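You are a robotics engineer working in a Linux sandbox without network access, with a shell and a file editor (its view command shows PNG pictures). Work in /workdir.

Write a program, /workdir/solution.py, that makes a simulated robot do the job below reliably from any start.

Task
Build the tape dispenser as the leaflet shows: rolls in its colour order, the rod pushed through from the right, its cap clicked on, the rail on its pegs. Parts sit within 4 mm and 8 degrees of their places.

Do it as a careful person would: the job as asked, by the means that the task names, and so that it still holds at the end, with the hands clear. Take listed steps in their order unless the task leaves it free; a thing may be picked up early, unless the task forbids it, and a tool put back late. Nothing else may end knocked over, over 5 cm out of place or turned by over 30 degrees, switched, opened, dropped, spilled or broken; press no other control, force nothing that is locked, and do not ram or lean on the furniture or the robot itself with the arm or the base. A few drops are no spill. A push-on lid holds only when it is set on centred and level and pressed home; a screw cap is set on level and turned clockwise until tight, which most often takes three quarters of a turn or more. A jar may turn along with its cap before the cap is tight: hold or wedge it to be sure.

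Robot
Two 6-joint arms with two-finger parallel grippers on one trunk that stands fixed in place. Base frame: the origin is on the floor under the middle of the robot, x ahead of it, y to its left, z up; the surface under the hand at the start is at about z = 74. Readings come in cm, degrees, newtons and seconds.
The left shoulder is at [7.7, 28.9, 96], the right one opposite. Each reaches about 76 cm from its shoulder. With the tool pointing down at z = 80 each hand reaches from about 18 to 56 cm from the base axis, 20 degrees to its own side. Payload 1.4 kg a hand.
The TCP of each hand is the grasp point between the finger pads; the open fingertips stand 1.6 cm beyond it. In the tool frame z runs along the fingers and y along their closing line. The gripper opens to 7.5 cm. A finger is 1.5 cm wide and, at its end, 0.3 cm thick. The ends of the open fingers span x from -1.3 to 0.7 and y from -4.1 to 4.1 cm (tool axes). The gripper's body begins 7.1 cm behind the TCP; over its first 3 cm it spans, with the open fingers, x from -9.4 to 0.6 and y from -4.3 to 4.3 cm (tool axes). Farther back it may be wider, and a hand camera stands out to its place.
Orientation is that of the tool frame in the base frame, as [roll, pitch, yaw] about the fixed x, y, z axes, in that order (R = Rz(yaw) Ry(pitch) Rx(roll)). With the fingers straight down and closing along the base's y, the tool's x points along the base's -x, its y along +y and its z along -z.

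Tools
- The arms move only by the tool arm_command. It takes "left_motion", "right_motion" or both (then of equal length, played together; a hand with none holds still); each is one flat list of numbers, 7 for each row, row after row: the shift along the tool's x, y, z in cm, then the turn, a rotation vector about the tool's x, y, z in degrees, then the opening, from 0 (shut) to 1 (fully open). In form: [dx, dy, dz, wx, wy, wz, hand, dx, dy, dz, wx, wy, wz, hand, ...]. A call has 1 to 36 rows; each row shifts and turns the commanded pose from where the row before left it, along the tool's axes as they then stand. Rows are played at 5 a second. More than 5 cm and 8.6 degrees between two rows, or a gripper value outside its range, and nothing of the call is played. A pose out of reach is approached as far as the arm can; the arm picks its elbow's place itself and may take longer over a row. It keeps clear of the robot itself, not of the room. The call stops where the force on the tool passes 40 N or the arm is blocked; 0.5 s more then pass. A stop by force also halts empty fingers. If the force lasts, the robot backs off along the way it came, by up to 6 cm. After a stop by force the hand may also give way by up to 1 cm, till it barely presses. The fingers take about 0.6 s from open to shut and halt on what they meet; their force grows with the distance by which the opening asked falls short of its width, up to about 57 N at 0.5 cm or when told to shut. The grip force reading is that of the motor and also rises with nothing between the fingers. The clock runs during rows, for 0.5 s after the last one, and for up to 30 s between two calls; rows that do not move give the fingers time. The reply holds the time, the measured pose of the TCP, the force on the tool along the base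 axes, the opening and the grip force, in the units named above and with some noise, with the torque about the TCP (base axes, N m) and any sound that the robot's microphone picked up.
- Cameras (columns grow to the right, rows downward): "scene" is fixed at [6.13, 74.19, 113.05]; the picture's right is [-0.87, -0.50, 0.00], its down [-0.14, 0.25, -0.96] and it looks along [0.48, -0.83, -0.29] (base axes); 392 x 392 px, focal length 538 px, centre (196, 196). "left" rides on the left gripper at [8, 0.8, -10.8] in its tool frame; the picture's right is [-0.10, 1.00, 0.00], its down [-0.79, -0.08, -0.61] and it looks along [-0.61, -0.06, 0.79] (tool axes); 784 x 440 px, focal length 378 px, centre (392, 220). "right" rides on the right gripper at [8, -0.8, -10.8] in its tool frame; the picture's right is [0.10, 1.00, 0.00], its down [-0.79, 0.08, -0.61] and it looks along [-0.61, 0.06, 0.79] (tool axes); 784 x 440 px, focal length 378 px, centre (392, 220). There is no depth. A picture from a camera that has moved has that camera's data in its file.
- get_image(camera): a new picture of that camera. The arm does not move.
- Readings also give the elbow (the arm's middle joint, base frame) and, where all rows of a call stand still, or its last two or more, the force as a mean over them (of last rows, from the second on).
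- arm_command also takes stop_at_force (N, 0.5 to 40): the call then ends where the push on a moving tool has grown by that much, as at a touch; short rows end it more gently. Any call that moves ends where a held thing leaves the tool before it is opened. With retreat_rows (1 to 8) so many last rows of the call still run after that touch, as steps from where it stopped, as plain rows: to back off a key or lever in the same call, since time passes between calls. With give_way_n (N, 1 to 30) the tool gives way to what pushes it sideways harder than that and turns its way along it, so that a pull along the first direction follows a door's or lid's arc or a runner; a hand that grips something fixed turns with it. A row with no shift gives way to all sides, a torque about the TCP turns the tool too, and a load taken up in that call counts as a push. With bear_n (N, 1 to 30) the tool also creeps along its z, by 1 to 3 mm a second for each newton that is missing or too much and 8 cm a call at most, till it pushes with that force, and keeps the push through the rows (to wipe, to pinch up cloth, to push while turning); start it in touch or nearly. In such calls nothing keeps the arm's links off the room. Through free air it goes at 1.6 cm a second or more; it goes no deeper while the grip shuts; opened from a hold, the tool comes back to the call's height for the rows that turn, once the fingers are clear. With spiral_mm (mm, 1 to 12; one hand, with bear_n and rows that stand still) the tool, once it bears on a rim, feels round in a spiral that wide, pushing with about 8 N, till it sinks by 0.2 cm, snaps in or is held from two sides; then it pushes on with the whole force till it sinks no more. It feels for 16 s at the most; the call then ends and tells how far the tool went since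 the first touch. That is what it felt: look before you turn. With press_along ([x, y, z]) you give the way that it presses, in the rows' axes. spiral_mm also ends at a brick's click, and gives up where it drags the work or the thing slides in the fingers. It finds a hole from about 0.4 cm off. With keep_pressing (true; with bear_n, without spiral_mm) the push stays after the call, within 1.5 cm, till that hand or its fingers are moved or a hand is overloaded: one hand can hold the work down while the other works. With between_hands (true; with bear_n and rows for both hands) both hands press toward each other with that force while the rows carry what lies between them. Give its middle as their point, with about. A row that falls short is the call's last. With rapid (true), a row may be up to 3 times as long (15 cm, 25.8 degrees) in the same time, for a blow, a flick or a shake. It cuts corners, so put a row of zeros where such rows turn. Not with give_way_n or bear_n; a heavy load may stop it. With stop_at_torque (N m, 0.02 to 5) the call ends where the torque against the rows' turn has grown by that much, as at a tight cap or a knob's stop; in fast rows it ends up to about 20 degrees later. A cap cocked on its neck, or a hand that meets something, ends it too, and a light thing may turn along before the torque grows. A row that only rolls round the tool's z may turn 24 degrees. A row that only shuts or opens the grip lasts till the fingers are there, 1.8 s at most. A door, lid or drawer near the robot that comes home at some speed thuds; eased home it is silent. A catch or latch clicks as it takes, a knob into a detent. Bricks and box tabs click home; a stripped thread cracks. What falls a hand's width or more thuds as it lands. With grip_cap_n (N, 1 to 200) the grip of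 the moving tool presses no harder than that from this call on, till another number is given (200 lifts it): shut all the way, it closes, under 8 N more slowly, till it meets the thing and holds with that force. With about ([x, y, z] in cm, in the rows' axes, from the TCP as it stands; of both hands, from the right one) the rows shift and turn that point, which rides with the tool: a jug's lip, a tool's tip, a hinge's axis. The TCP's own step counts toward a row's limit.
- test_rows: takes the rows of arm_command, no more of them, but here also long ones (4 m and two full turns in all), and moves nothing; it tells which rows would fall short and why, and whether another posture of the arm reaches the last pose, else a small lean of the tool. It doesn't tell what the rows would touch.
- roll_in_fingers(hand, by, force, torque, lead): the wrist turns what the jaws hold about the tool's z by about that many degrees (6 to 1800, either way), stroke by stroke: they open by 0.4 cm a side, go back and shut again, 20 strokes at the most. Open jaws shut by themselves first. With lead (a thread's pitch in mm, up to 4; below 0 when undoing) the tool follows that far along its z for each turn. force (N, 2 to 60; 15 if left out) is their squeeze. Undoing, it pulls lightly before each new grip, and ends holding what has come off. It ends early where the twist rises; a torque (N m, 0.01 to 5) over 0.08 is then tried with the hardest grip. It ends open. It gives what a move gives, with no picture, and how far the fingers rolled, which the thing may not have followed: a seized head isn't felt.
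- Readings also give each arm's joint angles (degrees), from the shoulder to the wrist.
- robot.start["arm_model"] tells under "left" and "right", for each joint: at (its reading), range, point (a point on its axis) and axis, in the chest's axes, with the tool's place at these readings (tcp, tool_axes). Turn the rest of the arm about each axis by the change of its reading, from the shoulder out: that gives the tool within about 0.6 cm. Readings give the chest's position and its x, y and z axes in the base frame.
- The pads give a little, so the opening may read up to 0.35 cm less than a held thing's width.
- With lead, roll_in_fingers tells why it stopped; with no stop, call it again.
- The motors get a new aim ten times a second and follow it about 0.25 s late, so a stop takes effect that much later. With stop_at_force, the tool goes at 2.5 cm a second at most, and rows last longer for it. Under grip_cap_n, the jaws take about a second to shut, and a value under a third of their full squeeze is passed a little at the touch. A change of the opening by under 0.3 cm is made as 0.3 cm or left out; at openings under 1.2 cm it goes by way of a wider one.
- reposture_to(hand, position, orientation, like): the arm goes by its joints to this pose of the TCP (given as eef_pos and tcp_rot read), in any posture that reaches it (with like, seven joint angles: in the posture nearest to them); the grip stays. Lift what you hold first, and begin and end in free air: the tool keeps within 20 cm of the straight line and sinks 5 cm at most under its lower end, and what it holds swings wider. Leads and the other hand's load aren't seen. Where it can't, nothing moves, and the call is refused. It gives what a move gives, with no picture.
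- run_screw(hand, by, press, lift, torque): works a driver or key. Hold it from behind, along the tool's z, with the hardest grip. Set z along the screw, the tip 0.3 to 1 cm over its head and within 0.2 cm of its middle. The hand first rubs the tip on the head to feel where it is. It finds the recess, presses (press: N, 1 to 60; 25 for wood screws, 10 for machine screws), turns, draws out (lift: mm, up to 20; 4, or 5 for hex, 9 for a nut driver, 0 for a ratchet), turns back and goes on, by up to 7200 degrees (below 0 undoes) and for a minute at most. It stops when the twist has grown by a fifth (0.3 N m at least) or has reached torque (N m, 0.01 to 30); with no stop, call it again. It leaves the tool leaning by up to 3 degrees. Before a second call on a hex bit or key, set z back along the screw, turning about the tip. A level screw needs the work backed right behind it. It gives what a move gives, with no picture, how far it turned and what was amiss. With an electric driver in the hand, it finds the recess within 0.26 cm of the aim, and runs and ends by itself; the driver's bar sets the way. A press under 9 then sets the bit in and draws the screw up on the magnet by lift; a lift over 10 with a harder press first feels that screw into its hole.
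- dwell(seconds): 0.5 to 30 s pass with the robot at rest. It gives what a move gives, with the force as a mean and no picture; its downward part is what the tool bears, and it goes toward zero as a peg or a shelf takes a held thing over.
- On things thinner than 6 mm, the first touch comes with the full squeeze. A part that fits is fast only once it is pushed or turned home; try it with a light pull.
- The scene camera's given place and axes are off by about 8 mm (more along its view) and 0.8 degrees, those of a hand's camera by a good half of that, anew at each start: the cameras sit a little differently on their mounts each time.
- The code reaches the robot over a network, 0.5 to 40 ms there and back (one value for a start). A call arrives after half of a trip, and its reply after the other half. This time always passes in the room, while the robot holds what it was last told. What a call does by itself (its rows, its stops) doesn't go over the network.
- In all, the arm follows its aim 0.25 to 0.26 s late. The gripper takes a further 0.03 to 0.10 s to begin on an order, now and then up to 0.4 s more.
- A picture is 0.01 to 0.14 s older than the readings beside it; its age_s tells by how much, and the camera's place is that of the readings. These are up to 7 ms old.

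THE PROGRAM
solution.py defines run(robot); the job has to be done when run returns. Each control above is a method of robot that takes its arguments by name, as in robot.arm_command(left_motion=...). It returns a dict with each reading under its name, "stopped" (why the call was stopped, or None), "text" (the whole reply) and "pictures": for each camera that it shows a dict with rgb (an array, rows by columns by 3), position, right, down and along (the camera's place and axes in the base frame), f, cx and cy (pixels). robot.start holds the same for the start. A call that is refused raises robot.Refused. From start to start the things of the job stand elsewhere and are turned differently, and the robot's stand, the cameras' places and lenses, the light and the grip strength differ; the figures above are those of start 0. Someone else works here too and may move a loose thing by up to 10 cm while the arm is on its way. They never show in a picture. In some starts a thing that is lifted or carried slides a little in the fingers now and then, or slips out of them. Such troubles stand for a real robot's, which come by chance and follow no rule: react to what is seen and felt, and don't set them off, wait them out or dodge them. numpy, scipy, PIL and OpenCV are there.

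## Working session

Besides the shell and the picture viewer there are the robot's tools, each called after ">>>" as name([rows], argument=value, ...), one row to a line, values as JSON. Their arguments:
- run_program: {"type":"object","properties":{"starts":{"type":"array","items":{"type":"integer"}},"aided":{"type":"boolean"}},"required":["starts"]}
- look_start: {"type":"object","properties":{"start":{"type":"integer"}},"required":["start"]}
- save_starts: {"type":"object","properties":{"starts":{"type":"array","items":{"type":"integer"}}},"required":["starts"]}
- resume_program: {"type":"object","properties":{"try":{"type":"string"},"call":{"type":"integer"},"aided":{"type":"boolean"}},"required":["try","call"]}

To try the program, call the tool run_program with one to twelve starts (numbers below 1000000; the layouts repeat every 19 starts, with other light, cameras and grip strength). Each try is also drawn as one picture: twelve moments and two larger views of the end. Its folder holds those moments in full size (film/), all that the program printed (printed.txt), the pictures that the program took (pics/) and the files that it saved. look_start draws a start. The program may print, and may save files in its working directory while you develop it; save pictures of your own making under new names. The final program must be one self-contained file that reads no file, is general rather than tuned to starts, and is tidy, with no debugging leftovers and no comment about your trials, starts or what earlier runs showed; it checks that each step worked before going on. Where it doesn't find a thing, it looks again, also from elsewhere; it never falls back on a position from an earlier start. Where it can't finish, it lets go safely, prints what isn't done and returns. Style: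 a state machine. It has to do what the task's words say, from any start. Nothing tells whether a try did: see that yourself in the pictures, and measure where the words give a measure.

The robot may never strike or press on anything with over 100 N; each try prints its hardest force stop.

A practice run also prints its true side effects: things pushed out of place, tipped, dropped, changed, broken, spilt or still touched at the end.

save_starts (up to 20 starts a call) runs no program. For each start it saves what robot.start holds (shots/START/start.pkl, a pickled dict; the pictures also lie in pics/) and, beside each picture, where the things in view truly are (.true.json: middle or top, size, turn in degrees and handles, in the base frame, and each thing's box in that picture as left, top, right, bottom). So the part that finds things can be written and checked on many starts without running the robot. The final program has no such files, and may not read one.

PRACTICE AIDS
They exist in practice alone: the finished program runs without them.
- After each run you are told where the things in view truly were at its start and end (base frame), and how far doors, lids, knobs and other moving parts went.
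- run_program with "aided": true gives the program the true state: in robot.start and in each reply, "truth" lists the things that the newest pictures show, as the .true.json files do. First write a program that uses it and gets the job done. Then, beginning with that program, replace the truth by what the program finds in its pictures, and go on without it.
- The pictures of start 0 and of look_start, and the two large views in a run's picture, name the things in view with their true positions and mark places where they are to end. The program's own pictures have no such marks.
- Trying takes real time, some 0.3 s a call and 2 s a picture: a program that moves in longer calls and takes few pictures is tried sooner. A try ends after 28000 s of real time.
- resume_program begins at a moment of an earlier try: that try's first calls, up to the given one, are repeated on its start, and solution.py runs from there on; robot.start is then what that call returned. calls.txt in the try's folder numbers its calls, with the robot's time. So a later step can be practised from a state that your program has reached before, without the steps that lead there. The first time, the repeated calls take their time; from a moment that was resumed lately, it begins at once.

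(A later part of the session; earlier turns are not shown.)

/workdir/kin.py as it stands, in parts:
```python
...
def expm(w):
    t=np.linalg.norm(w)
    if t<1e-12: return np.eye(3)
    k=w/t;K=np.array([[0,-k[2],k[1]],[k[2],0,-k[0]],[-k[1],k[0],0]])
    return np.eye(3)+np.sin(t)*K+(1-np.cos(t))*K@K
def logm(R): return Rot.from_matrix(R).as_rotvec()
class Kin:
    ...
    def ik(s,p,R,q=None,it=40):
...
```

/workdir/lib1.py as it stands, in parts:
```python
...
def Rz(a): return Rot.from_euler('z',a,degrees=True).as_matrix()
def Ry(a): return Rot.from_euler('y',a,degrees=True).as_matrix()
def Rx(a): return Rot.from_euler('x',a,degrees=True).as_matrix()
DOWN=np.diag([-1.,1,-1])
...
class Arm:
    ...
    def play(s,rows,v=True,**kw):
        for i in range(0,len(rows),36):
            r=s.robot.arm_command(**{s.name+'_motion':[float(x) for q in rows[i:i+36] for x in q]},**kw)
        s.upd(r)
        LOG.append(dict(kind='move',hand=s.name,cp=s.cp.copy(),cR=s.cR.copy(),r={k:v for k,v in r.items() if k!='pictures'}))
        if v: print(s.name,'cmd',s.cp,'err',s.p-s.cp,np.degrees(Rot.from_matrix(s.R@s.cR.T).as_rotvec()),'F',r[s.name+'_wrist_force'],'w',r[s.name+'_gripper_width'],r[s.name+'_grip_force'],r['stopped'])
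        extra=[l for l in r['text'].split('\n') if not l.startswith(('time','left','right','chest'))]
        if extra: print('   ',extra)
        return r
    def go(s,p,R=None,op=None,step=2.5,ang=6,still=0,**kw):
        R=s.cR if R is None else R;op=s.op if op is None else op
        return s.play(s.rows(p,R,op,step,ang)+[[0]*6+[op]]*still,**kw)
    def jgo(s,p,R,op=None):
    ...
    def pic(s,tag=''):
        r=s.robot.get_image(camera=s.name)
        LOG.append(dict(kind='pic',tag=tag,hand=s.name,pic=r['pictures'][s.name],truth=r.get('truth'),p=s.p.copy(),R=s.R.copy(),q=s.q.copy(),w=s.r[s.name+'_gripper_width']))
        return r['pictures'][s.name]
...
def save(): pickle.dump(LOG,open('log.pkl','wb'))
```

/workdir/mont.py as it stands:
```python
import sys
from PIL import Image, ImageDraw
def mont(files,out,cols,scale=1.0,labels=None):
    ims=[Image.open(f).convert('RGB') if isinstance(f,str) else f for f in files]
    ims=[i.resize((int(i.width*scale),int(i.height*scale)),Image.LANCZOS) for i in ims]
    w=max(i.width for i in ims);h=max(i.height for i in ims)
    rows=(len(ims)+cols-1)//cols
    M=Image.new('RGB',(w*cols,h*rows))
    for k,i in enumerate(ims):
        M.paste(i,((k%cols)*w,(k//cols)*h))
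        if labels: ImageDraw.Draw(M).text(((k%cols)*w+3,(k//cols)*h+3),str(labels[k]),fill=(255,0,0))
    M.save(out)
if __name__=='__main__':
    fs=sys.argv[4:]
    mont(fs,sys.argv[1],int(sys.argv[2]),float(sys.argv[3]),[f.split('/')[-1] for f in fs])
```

View /workdir/v/a.png

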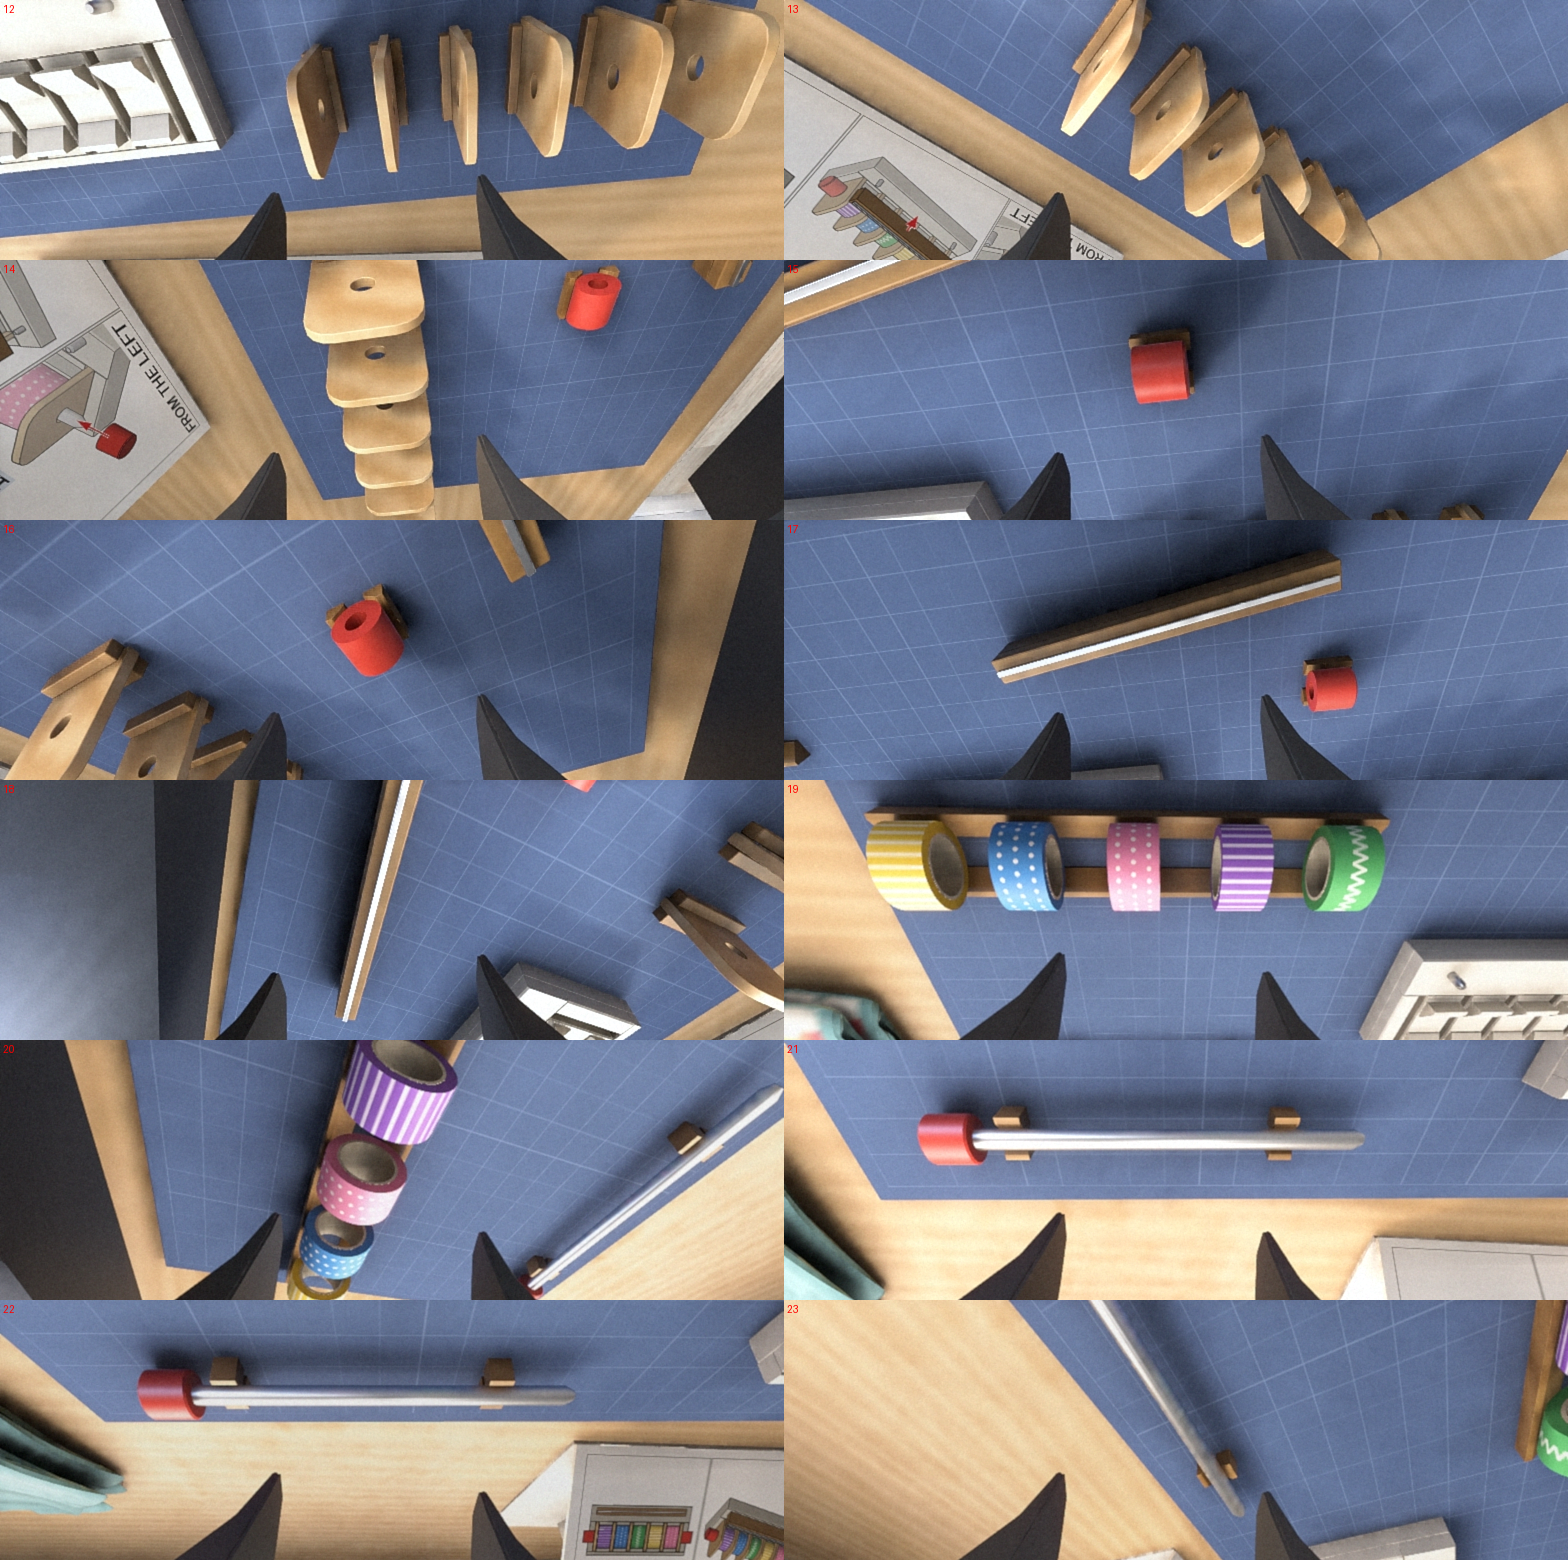

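View /workdir/v/b.png

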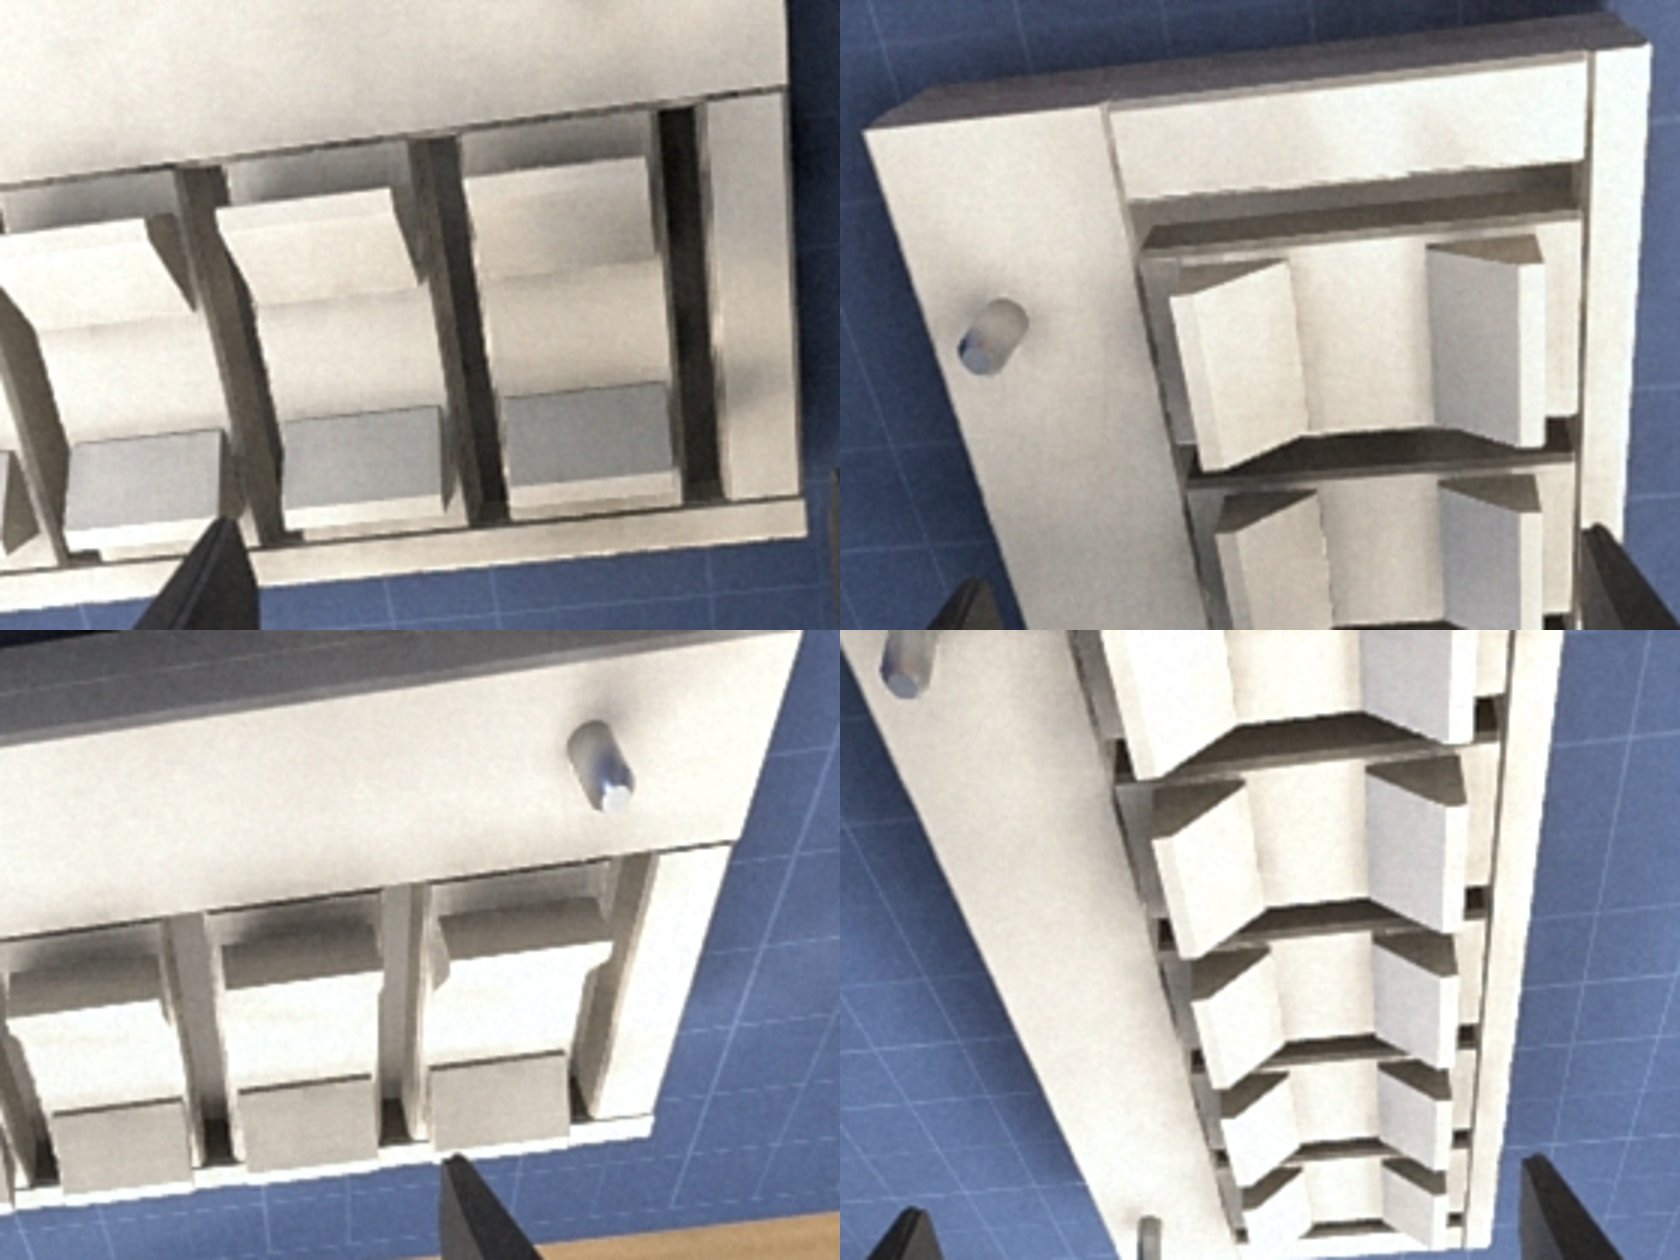

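```bash
cd /workdir; cat > grid.py <<'E'
import numpy as np, cv2
from kin import expm, logm
PITCH=2.0
MAT_Z=74.8
def cam_of(pic):
    R=np.array([pic['right'],pic['down'],pic['along']],float).T
    u,_,v=np.linalg.svd(R)
    return u@v,np.array(pic['position'],float)
def mat_mask(rgb):
    g=cv2.GaussianBlur(rgb.astype(np.float32),(0,0),1.2)+4
    r,gr,b=g[...,0],g[...,1],g[...,2]
    return (b>1.22*r)&(b>1.12*gr)&(gr>1.03*r)&(gr<1.55*r)&(b>45)
def ridges(pic):
    rgb=pic['rgb']
    m=cv2.morphologyEx(mat_mask(rgb).astype(np.uint8),cv2.MORPH_CLOSE,np.ones((3,3),np.uint8))
    m=cv2.erode(m,np.ones((7,7),np.uint8),borderValue=0)>0
    g=np.log(rgb[...,:2].astype(np.float32).sum(2)+30)
    g=cv2.GaussianBlur(g,(0,0),1.1)
    d=lambda a,i,j: cv2.Sobel(a,cv2.CV_32F,i,j,ksize=3)
    gx,gy=d(g,1,0)/8,d(g,0,1)/8
    xx,yy,xy=d(g,2,0)/4,d(g,0,2)/4,d(g,1,1)/4
    a=cv2.GaussianBlur(xx-yy,(0,0),0.8);b=cv2.GaussianBlur(2*xy,(0,0),0.8)
    s=np.maximum(-(xx+yy),0)
    a2=cv2.GaussianBlur(gx*gx-gy*gy,(0,0),3);b2=cv2.GaussianBlur(2*gx*gy,(0,0),3)
    th=0.5*np.arctan2(b2,a2)
    nx,ny=np.cos(th),np.sin(th)
    c=-(xx*nx*nx+2*xy*nx*ny+yy*ny*ny)
    t=(gx*nx+gy*ny)/np.maximum(c,1e-6)
    if m.sum()<2000: return None
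    noise=1.48*np.median(np.abs((xx-yy)[m]))/1.4
    ok=m&(c>max(2.5*noise,0.002))&(np.abs(t)<0.6)
    v,u=np.nonzero(ok)
    n=np.c_[nx[ok],ny[ok]]
    return np.c_[u,v]+0.5+n*t[ok][:,None],n,c[ok]
def rays(pic,uv):
    return np.c_[(uv[:,0]-pic['cx'])/pic['f'],(uv[:,1]-pic['cy'])/pic['f'],np.ones(len(uv))]
def grid_rotation(pic,uv,n,R):
    d=rays(pic,uv);N=np.cross(d,np.c_[-n[:,1],n[:,0],np.zeros(len(n))])
    N/=np.linalg.norm(N,axis=1)[:,None]
    for s in (0.2,0.15,0.1,0.07,0.05,0.04,0.03,0.03):
        W=N@R.T
        k=np.argmin(np.abs(W[:,:2]),1)
        e=W[np.arange(len(W)),k];Jm=np.cross(W,np.eye(3)[k])
        w=1/(1+(e/s)**2)**2
        R=expm(-np.linalg.solve((Jm.T*w)@Jm+0.3*np.eye(3),(Jm.T*w)@e))@R
    return R,1-k,np.abs(e)<0.12
def grid_pose(pic,R,t,verbose=False):
    got=ridges(pic)
    if got is None or len(got[0])<150: return None
    uv,n,c=got
    R,k,ok=grid_rotation(pic,uv,n,R)
    uv,k,c=uv[ok],k[ok],c[ok];d=rays(pic,uv)
    D=d@R.T;ok=D[:,2]<-0.3*np.linalg.norm(D,axis=1)
    d,k,c,uv=d[ok],k[ok],c[ok],uv[ok]
    if min((k==0).sum(),(k==1).sum())<40: return None
    ix=np.arange(len(d));h0=t[2]-MAT_Z
    sub=np.random.default_rng(0).permutation(len(d))[:700]
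    hs=h0+np.arange(-2,2.01,0.1)
    best=(-1,)
    def score(R):
        D=d[sub]@R.T;a=D[np.arange(len(sub)),k[sub]]/-D[:,2]
        E=np.exp(2j*np.pi/PITCH*hs[:,None]*a)
        z=np.array([E[:,k[sub]==j].mean(1) for j in (0,1)])
        s=np.abs(z).sum(0);i=np.argmax(s)
        return s[i],R,hs[i],-np.angle(z[:,i])*PITCH/2/np.pi
    best=score(R)
    for step in (0.02,0.01,0.005):
        for rep in range(4):
            c0=max([score(expm(sg*step*np.eye(3)[j])@best[1]) for j in range(3) for sg in (1,-1)],key=lambda b:b[0])
            if c0[0]<=best[0]: break
            best=c0
    _,R,h,ph=best
    t=np.r_[ph+PITCH*np.round((t[:2]-ph)/PITCH),h+MAT_Z]
    for s in (5,4,3,2,1.5,1,0.7,0.5,0.5):
        D=d@R.T;X=t+D*((MAT_Z-t[2])/D[:,2])[:,None]
        line=np.round(X[ix,k]/PITCH)
        Q=X.copy();Q[ix,k]=line*PITCH
        u=np.eye(3)[1-k]
        N=np.cross(Q-t,u);Nc=N@R;sc=pic['f']/np.linalg.norm(Nc[:,:2],axis=1)
        e=(N*D).sum(1)*sc
        Jm=np.c_[np.cross(D,N),-np.cross(u,D)]*sc[:,None]
        w=1/(1+(e/s)**2)**2
        H=(Jm.T*w)@Jm
        x=-np.linalg.solve(H+np.diag([100]*3+[1]*3),(Jm.T*w)@e)
        R=expm(x[:3])@R;t=t+x[3:]
    good=np.abs(e)<1
    return dict(R=R,t=t,frac=good.mean(),n=int(good.sum()),rms=np.sqrt(np.mean(e[good]**2)),H=H,k=k[good],line=line[good].astype(int),c=c[good],X=X[good],uv=uv[good],score=best[0],e=e[good])
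E
cat > t1.py <<'E'
import pickle,time
from grid import *
np.set_printoptions(precision=2,suppress=True,linewidth=160)
L=[l for l in pickle.load(open('runs/005_start11/log.pkl','rb')) if l['kind']=='pic']
for i,l in enumerate(L):
    p=l['pic'];R,t=cam_of(p);t0=time.time()
    g=grid_pose(p,R,t)
    if g is None: print(i,None);continue
    sd=np.sqrt(np.diag(np.linalg.inv(g['H'])))*0.4
    th=[]
    for k in (0,1):
        th.append([int(1000*g['c'][(g['k']==k)&(g['line']%5==j)].mean()) if ((g['k']==k)&(g['line']%5==j)).any() else 0 for j in range(5)])
    print(i,l['hand'][0],'%.2f %4d %.2f %.2f'%(g['frac'],g['n'],g['rms'],g['score']),np.degrees(logm(g['R']@R.T)),g['t']-t,np.degrees(sd[:3]).max().round(3),sd[3:].max().round(3),th,'%.2fs'%(time.time()-t0))
E
python3 t1.py
```

```text
0 l 0.98 3875 0.28 1.92 [-0.2   1.71 -1.28] [ 0.88 -1.12 -0.15] 0.014 0.007 [[26, 33, 30, 29, 28], [32, 20, 33, 34, 30]] 0.10s
1 l 0.97 3511 0.29 1.93 [-0.15  1.65 -1.5 ] [ 0.76  0.79 -0.09] 0.012 0.005 [[29, 32, 35, 29, 31], [28, 35, 25, 15, 35]] 0.07s
2 l 0.94 2323 0.29 1.79 [ 0.85  2.04 -1.6 ] [ 0.83  1.04 -0.27] 0.011 0.007 [[25, 27, 34, 30, 27], [25, 33, 19, 32, 34]] 0.05s
3 l 0.91 1813 0.30 1.89 [ 1.84  2.02 -1.75] [ 0.88 -0.84 -0.37] 0.014 0.007 [[20, 36, 31, 26, 24], [29, 18, 42, 32, 21]] 0.06s
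4 l 0.96 4433 0.35 1.91 [ 0.33  1.48 -1.42] [-0.51  0.54 -0.31] 0.009 0.005 [[30, 30, 26, 27, 26], [31, 32, 22, 41, 27]] 0.08s
5 l 0.96 3998 0.31 1.93 [ 0.33  1.68 -1.12] [-0.12  0.24 -0.63] 0.008 0.004 [[27, 28, 28, 28, 29], [34, 37, 26, 36, 35]] 0.08s
6 l 0.98 2880 0.33 1.94 [-0.08  0.75 -1.61] [-0.39 -0.11 -0.54] 0.01 0.005 [[24, 20, 25, 24, 24], [29, 32, 23, 29, 34]] 0.08s
7 l 0.97 4246 0.36 1.93 [ 0.11  1.46 -1.17] [-0.2  -0.26 -0.78] 0.008 0.004 [[23, 23, 26, 24, 26], [28, 31, 26, 36, 31]] 0.09s
8 l 0.97 4753 0.35 1.95 [-0.46  1.59 -1.59] [ 0.22  0.49 -0.12] 0.012 0.006 [[24, 29, 26, 24, 25], [23, 35, 24, 25, 33]] 0.07s
9 l 0.96 2370 0.32 1.95 [-0.58  1.46 -1.45] [ 0.69  0.81 -0.1 ] 0.02 0.006 [[30, 36, 31, 26, 32], [28, 36, 29, 31, 42]] 0.07s
10 l 0.96 2998 0.35 1.97 [-1.15  0.95 -1.07] [ 0.82  0.75 -0.13] 0.019 0.007 [[32, 38, 34, 32, 33], [29, 37, 26, 34, 38]] 0.08s
11 l 0.93 3285 0.42 1.91 [ 0.    1.71 -1.12] [-0.22  0.23 -0.59] 0.008 0.003 [[29, 25, 33, 31, 31], [32, 36, 33, 23, 35]] 0.07s
12 l 0.98 2112 0.32 1.92 [-1.29  0.57 -1.38] [ 0.4   0.55 -0.23] 0.033 0.014 [[30, 33, 27, 29, 30], [27, 35, 33, 25, 38]] 0.09s
13 l 0.97 3138 0.35 1.95 [-1.59  1.32 -1.81] [-0.17  0.23  0.07] 0.015 0.006 [[26, 34, 31, 30, 28], [26, 23, 38, 21, 41]] 0.06s
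14 l 0.99 2752 0.27 1.99 [-1.69  1.79 -0.98] [-0.09 -0.2   0.06] 0.015 0.006 [[24, 27, 28, 27, 25], [29, 27, 36, 22, 18]] 0.05s
15 l 0.92 5603 0.38 1.93 [-1.28  1.18 -1.44] [ 0.61  0.54 -0.09] 0.008 0.003 [[35, 37, 33, 37, 38], [30, 33, 44, 27, 39]] 0.07s
16 l 0.91 4400 0.30 1.88 [-1.45  1.97 -1.2 ] [-0.16  0.02  0.03] 0.009 0.003 [[32, 32, 34, 30, 31], [27, 35, 38, 21, 35]] 0.08s
17 l 0.97 6738 0.32 1.91 [-0.41  1.63 -1.28] [ 0.75  0.77 -0.05] 0.007 0.003 [[32, 33, 35, 31, 33], [30, 34, 36, 32, 34]] 0.09s
18 l 0.94 3915 0.33 1.92 [ 0.33  1.2  -1.46] [-0.54  0.39 -0.35] 0.009 0.004 [[26, 25, 25, 29, 26], [24, 39, 25, 19, 39]] 0.09s
19 r 0.93 3203 0.33 1.82 [ 2.53 -3.75 -4.82] [-0.24 -0.92 -0.84] 0.011 0.006 [[25, 28, 24, 28, 28], [25, 17, 31, 17, 34]] 0.07s
20 r 0.91 3440 0.28 1.76 [ 4.45 -3.83 -4.87] [-0.46  0.62  0.37] 0.01 0.004 [[26, 23, 20, 25, 23], [37, 23, 16, 15, 17]] 0.07s
21 r 0.97 3060 0.35 1.97 [ 2.11 -4.56 -4.61] [-0.48  0.84 -1.02] 0.023 0.008 [[27, 0, 30, 29, 31], [39, 27, 16, 28, 19]] 0.06s
22 r 0.87 1842 0.36 1.67 [ 4.19 -3.76 -3.54] [ 0.12 -1.06 -0.39] 0.022 0.006 [[17, 0, 28, 27, 19], [26, 15, 25, 19, 38]] 0.06s
23 r 0.97 3965 0.28 1.94 [ 2.6  -3.83 -4.45] [ 0.62  0.1  -0.81] 0.012 0.005 [[26, 25, 29, 31, 29], [41, 25, 14, 22, 17]] 0.08s
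24 r 0.97 4135 0.27 1.93 [ 2.59 -3.78 -4.81] [-0.3   1.02 -0.85] 0.017 0.008 [[26, 27, 28, 26, 23], [35, 23, 15, 19, 18]] 0.06s
25 l 0.98 4962 0.33 1.96 [-1.29  1.09 -1.56] [ 0.65  0.51 -0.16] 0.012 0.006 [[29, 30, 32, 30, 32], [27, 32, 35, 25, 34]] 0.09s
26 r 0.97 4060 0.26 1.94 [ 2.61 -3.75 -4.79] [-0.3  -1.   -0.84] 0.017 0.008 [[25, 27, 28, 27, 28], [23, 15, 19, 17, 35]] 0.07s
27 l 0.99 4858 0.32 1.97 [-1.32  1.09 -1.57] [ 0.65  0.51 -0.17] 0.011 0.006 [[29, 30, 31, 30, 32], [26, 32, 34, 26, 35]] 0.08s
28 r 0.98 3858 0.28 1.96 [ 2.58 -3.76 -4.84] [-0.3   1.01 -0.85] 0.017 0.008 [[23, 29, 29, 26, 24], [34, 24, 16, 20, 18]] 0.06s
29 l 0.98 4872 0.33 1.97 [-1.31  1.06 -1.56] [ 0.64  0.51 -0.18] 0.012 0.006 [[29, 31, 31, 30, 32], [27, 32, 34, 26, 34]] 0.07s
30 r 0.98 3846 0.28 1.95 [ 2.6  -3.78 -4.8 ] [-0.31  0.99 -0.85] 0.017 0.008 [[26, 28, 28, 25, 26], [35, 23, 15, 20, 16]] 0.07s
31 l 0.98 4776 0.33 1.95 [-1.33  1.09 -1.53] [ 0.63  0.55 -0.14] 0.012 0.006 [[28, 30, 31, 30, 32], [28, 33, 33, 26, 34]] 0.07s
32 r 0.97 3936 0.27 1.94 [ 2.58 -3.77 -4.83] [-0.3  -1.   -0.87] 0.017 0.008 [[25, 27, 29, 26, 28], [23, 15, 19, 17, 34]] 0.07s
33 l 0.98 4744 0.33 1.94 [-1.34  1.09 -1.54] [ 0.65  0.55 -0.15] 0.011 0.006 [[29, 31, 31, 30, 32], [28, 32, 35, 26, 35]] 0.09s
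```

```bash
cd /workdir; cat >> grid.py <<'E'
def project(pic,R,t,P):
    c=(P-t)@R
    z=np.maximum(c[...,2],1e-3)
    return np.stack([pic['cx']+pic['f']*c[...,0]/z,pic['cy']+pic['f']*c[...,1]/z],-1)
def sample(img,uv,border=0):
    sh=uv.shape[:-1];m=(uv.reshape(-1,sh[-1],2)-0.5).astype(np.float32)
    out=cv2.remap(img,m[...,0],m[...,1],cv2.INTER_LINEAR,borderMode=cv2.BORDER_CONSTANT,borderValue=border)
    return out.reshape(sh+img.shape[2:])
def ortho(pic,R,t,x0,x1,y0,y1,z=MAT_Z,res=0.05,img=None):
    X,Y=np.meshgrid(np.arange(x1,x0,-res)-res/2,np.arange(y1,y0,-res)-res/2,indexing='ij')
    return sample(pic['rgb'] if img is None else img,project(pic,R,t,np.stack([X,Y,np.full_like(X,z)],-1)))
def line_weights(pic,g):
    R,t=g['R'],g['t'];rgb=pic['rgb']
    lum=rgb[...,:2].astype(np.float32).sum(2)
    m=cv2.morphologyEx(mat_mask(rgb).astype(np.uint8),cv2.MORPH_CLOSE,np.ones((5,5),np.uint8))
    m=cv2.erode(m,np.ones((5,5),np.uint8),borderValue=0).astype(np.float32)
    out=[]
    off=np.linspace(-0.45,0.45,31);side=np.abs(off)>0.28
    for k in (0,1):
        res={}
        for i in np.unique(g['line'][g['k']==k]):
            s=g['X'][(g['k']==k)&(g['line']==i),1-k]
            if len(s)<15: continue
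            a=np.arange(np.floor(s.min()/PITCH)*PITCH,s.max(),0.1)
            a=a[np.abs((a%PITCH)-PITCH/2)<0.7]
            if len(a)<10: continue
            P=np.zeros((len(a),len(off),3));P[...,k]=i*PITCH+off;P[...,1-k]=a[:,None];P[...,2]=MAT_Z
            uv=project(pic,R,t,P);ok=(sample(m,uv).min(1)>0.99)&(np.linalg.norm(uv[:,0]-uv[:,-1],axis=1)>7)
            if ok.sum()<15: continue
            v=sample(lum,uv)[ok];v=v/v[:,side].mean(1,keepdims=True)-1
            res[int(i)]=(float(v[:,~side].sum(1).mean()*(off[1]-off[0])),int(ok.sum()))
        out.append(res)
    return out
E
cat > t1.py <<'E'
import pickle,time
from grid import *
from PIL import Image
from mont import mont
np.set_printoptions(precision=2,suppress=True,linewidth=160)
L=[l for l in pickle.load(open('runs/005_start11/log.pkl','rb')) if l['kind']=='pic']
ims=[]
for i,l in enumerate(L[:26]):
    p=l['pic'];R,t=cam_of(p);t0=time.time()
    g=grid_pose(p,R,t)
    w=line_weights(p,g)
    if i%3==0:
      for k in (0,1): print(i,k,' '.join('%d:%d'%(j,1000*v[0]) for j,v in w[k].items()))
    if i in (0,12,15,19,21): ims.append(Image.fromarray(ortho(p,g['R'],g['t'],14,54,-42,50,res=0.08)))
mont(ims[:4],'v/a.png',1)
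E
python3 t1.py
```

```text
0 0 16:12 17:14 18:12 19:12 20:13 21:13 22:15 23:3 24:12 25:13
0 1 -11:24 -10:15 -7:11 -5:18 -4:9 -1:15 0:22 1:13 3:19 4:19 8:24 9:15 10:25 12:15 14:19
3 0 16:13 17:13 18:13 19:13 20:10 21:11 22:12 23:7
3 1 -7:10 -5:16 -4:9 8:23 9:15 10:22
6 0 8:11 9:11 10:12 11:12 12:12 13:11 14:13 15:14 16:9 17:9 18:8 19:12 20:12 21:15 22:10 23:14 24:11
6 1 -3:8 -2:22 -1:9 0:20 1:23 2:10 4:18 5:14
9 0 19:10 20:14 21:12 22:13 23:8 24:12 25:11
9 1 -6:9 -4:18 -3:9 -2:28 -1:6 4:17 5:14 7:16 9:26 10:18 11:23
12 0 19:14 20:14 21:14 22:18 23:13 24:14 25:13
12 1 -2:21 0:16 1:22 2:13 4:16 5:17 7:17 8:5 9:25 10:24 11:18 15:19 17:25 18:13
15 0 13:10 14:12 15:14 16:13 17:13 18:15 19:14 23:16 24:17
15 1 4:16 5:13 7:15 8:5 9:22 10:14 11:20 13:9 15:19 16:7 17:20 18:11 19:5 21:9 23:10
18 0 8:13 9:16 10:14 11:14 12:12 13:14 14:13 15:14 16:12 17:11 18:12 19:13 20:10 21:12 22:12 23:10
18 1 2:14 4:19 5:13 7:15 8:9 9:23 10:14 11:23 12:6 13:13
21 0 22:14 23:17 24:11 25:12
21 1 -19:5 -17:12 -15:21 -14:13 -12:8 -11:7 -10:23 -9:11 -6:10 -4:17 -3:10 -2:24 -1:7
24 0 17:15 18:11 19:11 20:14 21:12 22:17 23:5 24:15 25:5
24 1 -19:7 -17:10 -15:18 -14:12 -12:7 -11:8 -10:24 -9:13 -8:5 -6:10 -4:18 -3:8 -2:25 1:21 9:19
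```

View /workdir/v/a.png

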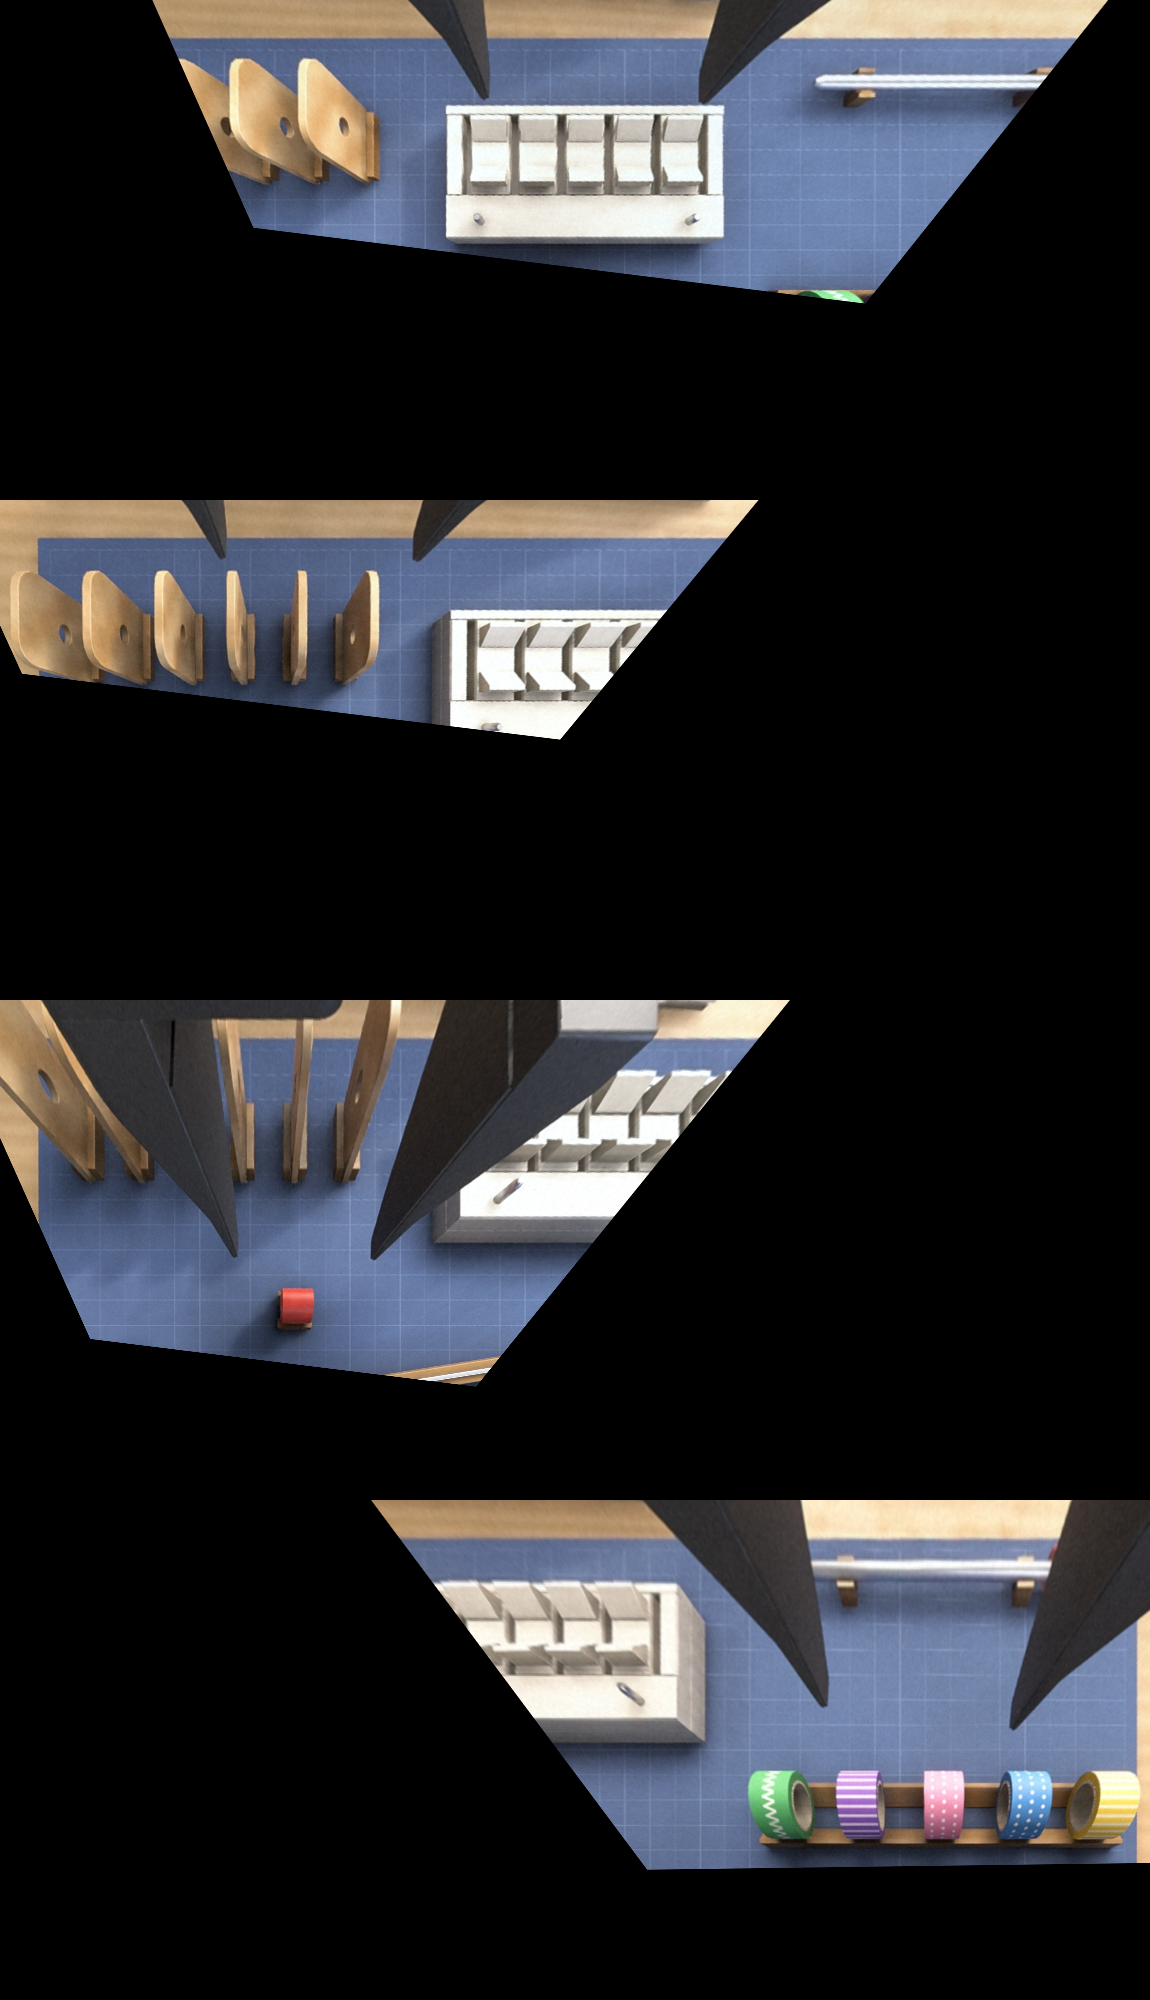

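```bash
cd /workdir; cat > e1.py <<'E'
def run(robot):
    L=Arm(robot,'left');R=Arm(robot,'right')
    b=[t for t in robot.start['truth'] if 'board' in t['name']][0]['centre']
    rng=np.random.default_rng(1)
    pickle.dump(robot.start,open('start.pkl','wb'))
    for A,B,sg in ((L,R,1),(R,L,-1)):
        B.jgo([28,-sg*40,100],DOWN)
        n=0
        while n<32:
            p=np.array([b[0]+rng.uniform(-10,10),sg*rng.uniform(-3,38),rng.uniform(88,96)])
            if abs(p[1]-b[1])>36: continue
            Rm=Rz(rng.choice([0,0,-90*sg,90*sg])+rng.uniform(-20,20))@Ry(-rng.uniform(-5,25))@Rx(rng.uniform(-10,10))@DOWN
            q,e=A.K.ik(p,Rm,A.q,100)
            if e>0.05 or q[2]<30 or abs(q[5])>110 or abs(q[3])>85: continue
            A.jgo(A.cp+[0,0,0.],A.cR)
            A.jgo(p,Rm);A.pic('cal');n+=1
            if n%4==0:
                A.go(A.cp+rng.normal(size=3)*0.7,A.cR@expm(rng.normal(size=3)*0.03));A.pic('cal2')
    save()
E
sed -i 's/if v: print(s.name/if v and VERB: print(s.name/; s/^LOG=\[\]/LOG=[];VERB=False/' lib1.py
cat kin.py lib1.py e1.py > solution.py
```

```text
(no output)
```

>>> run_program(starts=[7,9], aided=true)

```text
start 7: the program ran to its end; ended at 306 s after 227 calls; force stops 0; side effects: none; picture: runs/006_start7/film.png
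truly, at the start (base frame, cm): dispenser base middle [38.0, -2.9, 76.8], turned -90.0 degrees; divider middle [40.5, 34.1, 78.5], turned -90.0 degrees; divider middle [40.5, 30.1, 78.5], turned -90.0 degrees; divider middle [40.6, 26.1, 78.5], turned -90.0 degrees; divider middle [40.6, 22.1, 78.5], turned -90.0 degrees; divider middle [40.6, 18.1, 78.5], turned -90.0 degrees; divider middle [40.6, 14.1, 78.5], turned -90.0 degrees; washi tape middle [27.4, -31.7, 77.2], turned -180.0 degrees; washi tape middle [27.4, -42.9, 77.2], turned -180.0 degrees; washi tape middle [27.3, -20.5, 77.2], turned -180.0 degrees; washi tape middle [27.4, -37.3, 77.2], turned -180.0 degrees; washi tape middle [27.3, -26.1, 77.2], turned -180.0 degrees; dispenser rod middle [45.4, -31.1, 76.2], turned -91.0 degrees; front rail middle [29.2, -2.7, 76.3], turned 92.0 degrees; end cap middle [27.6, 18.0, 76.2], turned -90.0 degrees; blue project board middle [32.7, -4.5, 75.1], turned -90.0 degrees
truly, at the end (base frame, cm): dispenser base middle [38.0, -2.9, 76.8], turned -90.0 degrees; divider middle [40.5, 34.1, 78.5], turned -90.0 degrees; divider middle [40.5, 30.1, 78.5], turned -90.0 degrees; divider middle [40.6, 26.1, 78.5], turned -90.0 degrees; divider middle [40.6, 22.1, 78.5], turned -90.0 degrees; divider middle [40.6, 18.1, 78.5], turned -90.0 degrees; divider middle [40.6, 14.1, 78.5], turned -90.0 degrees; washi tape middle [27.4, -31.7, 77.2], turned -180.0 degrees; washi tape middle [27.4, -42.9, 77.2], turned -180.0 degrees; washi tape middle [27.3, -20.5, 77.2], turned -180.0 degrees; washi tape middle [27.4, -37.3, 77.2], turned -180.0 degrees; washi tape middle [27.3, -26.1, 77.2], turned -180.0 degrees; dispenser rod middle [45.4, -31.1, 76.2], turned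 -91.0 degrees; front rail middle [29.2, -2.7, 76.3], turned 92.0 degrees; end cap middle [27.6, 18.0, 76.2], turned -90.0 degrees; folded teal t-shirt middle [49.5, -63.2, 77.1], turned -89.0 degrees

start 9: the program ran to its end; ended at 346 s after 230 calls; force stops 0; side effects: none; picture: runs/006_start9/film.png
truly, at the start (base frame, cm): dispenser base middle [44.4, 1.4, 76.8], turned -131.0 degrees; divider middle [45.8, 38.9, 78.5], turned -89.0 degrees; divider middle [45.8, 34.9, 78.5], turned -89.0 degrees; divider middle [45.8, 30.9, 78.5], turned -89.0 degrees; divider middle [45.9, 26.9, 78.5], turned -89.0 degrees; divider middle [45.9, 22.9, 78.5], turned -89.0 degrees; divider middle [46.0, 18.9, 78.5], turned -89.0 degrees; washi tape middle [32.9, -27.0, 77.2], turned -180.0 degrees; washi tape middle [33.1, -38.2, 77.2], turned -180.0 degrees; washi tape middle [32.8, -15.8, 77.2], turned -180.0 degrees; washi tape middle [33.0, -32.6, 77.2], turned -180.0 degrees; washi tape middle [32.9, -21.4, 77.2], turned -180.0 degrees; dispenser rod middle [50.9, -26.3, 76.2], turned -93.0 degrees; front rail middle [27.4, 3.7, 76.3], turned 122.0 degrees; end cap middle [32.9, 22.7, 76.2], turned -89.0 degrees; blue project board middle [38.2, 0.3, 75.1], turned -89.0 degrees
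truly, at the end (base frame, cm): dispenser base middle [44.4, 1.4, 76.8], turned -131.0 degrees; divider middle [45.8, 38.9, 78.5], turned -89.0 degrees; divider middle [45.8, 34.9, 78.5], turned -89.0 degrees; divider middle [45.8, 30.9, 78.5], turned -89.0 degrees; divider middle [45.9, 26.9, 78.5], turned -89.0 degrees; divider middle [45.9, 22.9, 78.5], turned -89.0 degrees; divider middle [46.0, 18.9, 78.5], turned -89.0 degrees; washi tape middle [32.9, -27.0, 77.2], turned -180.0 degrees; washi tape middle [33.1, -38.2, 77.2], turned -180.0 degrees; washi tape middle [32.8, -15.8, 77.2], turned -180.0 degrees; washi tape middle [33.0, -32.6, 77.2], turned -180.0 degrees; washi tape middle [32.9, -21.4, 77.2], turned -180.0 degrees; dispenser rod middle [50.9, -26.3, 76.2], turned -93.0 degrees; front rail middle [27.4, 3.7, 76.3], turned 122.0 degrees; end cap middle [32.9, 22.7, 76.2], turned -89.0 degrees; blue project board middle [38.2, 0.3, 75.1], turned -89.0 degrees
```

```bash
cd /workdir; ls runs; du -sh runs; df -h . | tail -1
```

```text
002_start1
003_start0
004_start11
005_start11
006_start7
006_start9
338M	runs
/dev/vda        252G  1.8G   80G   3% /
```

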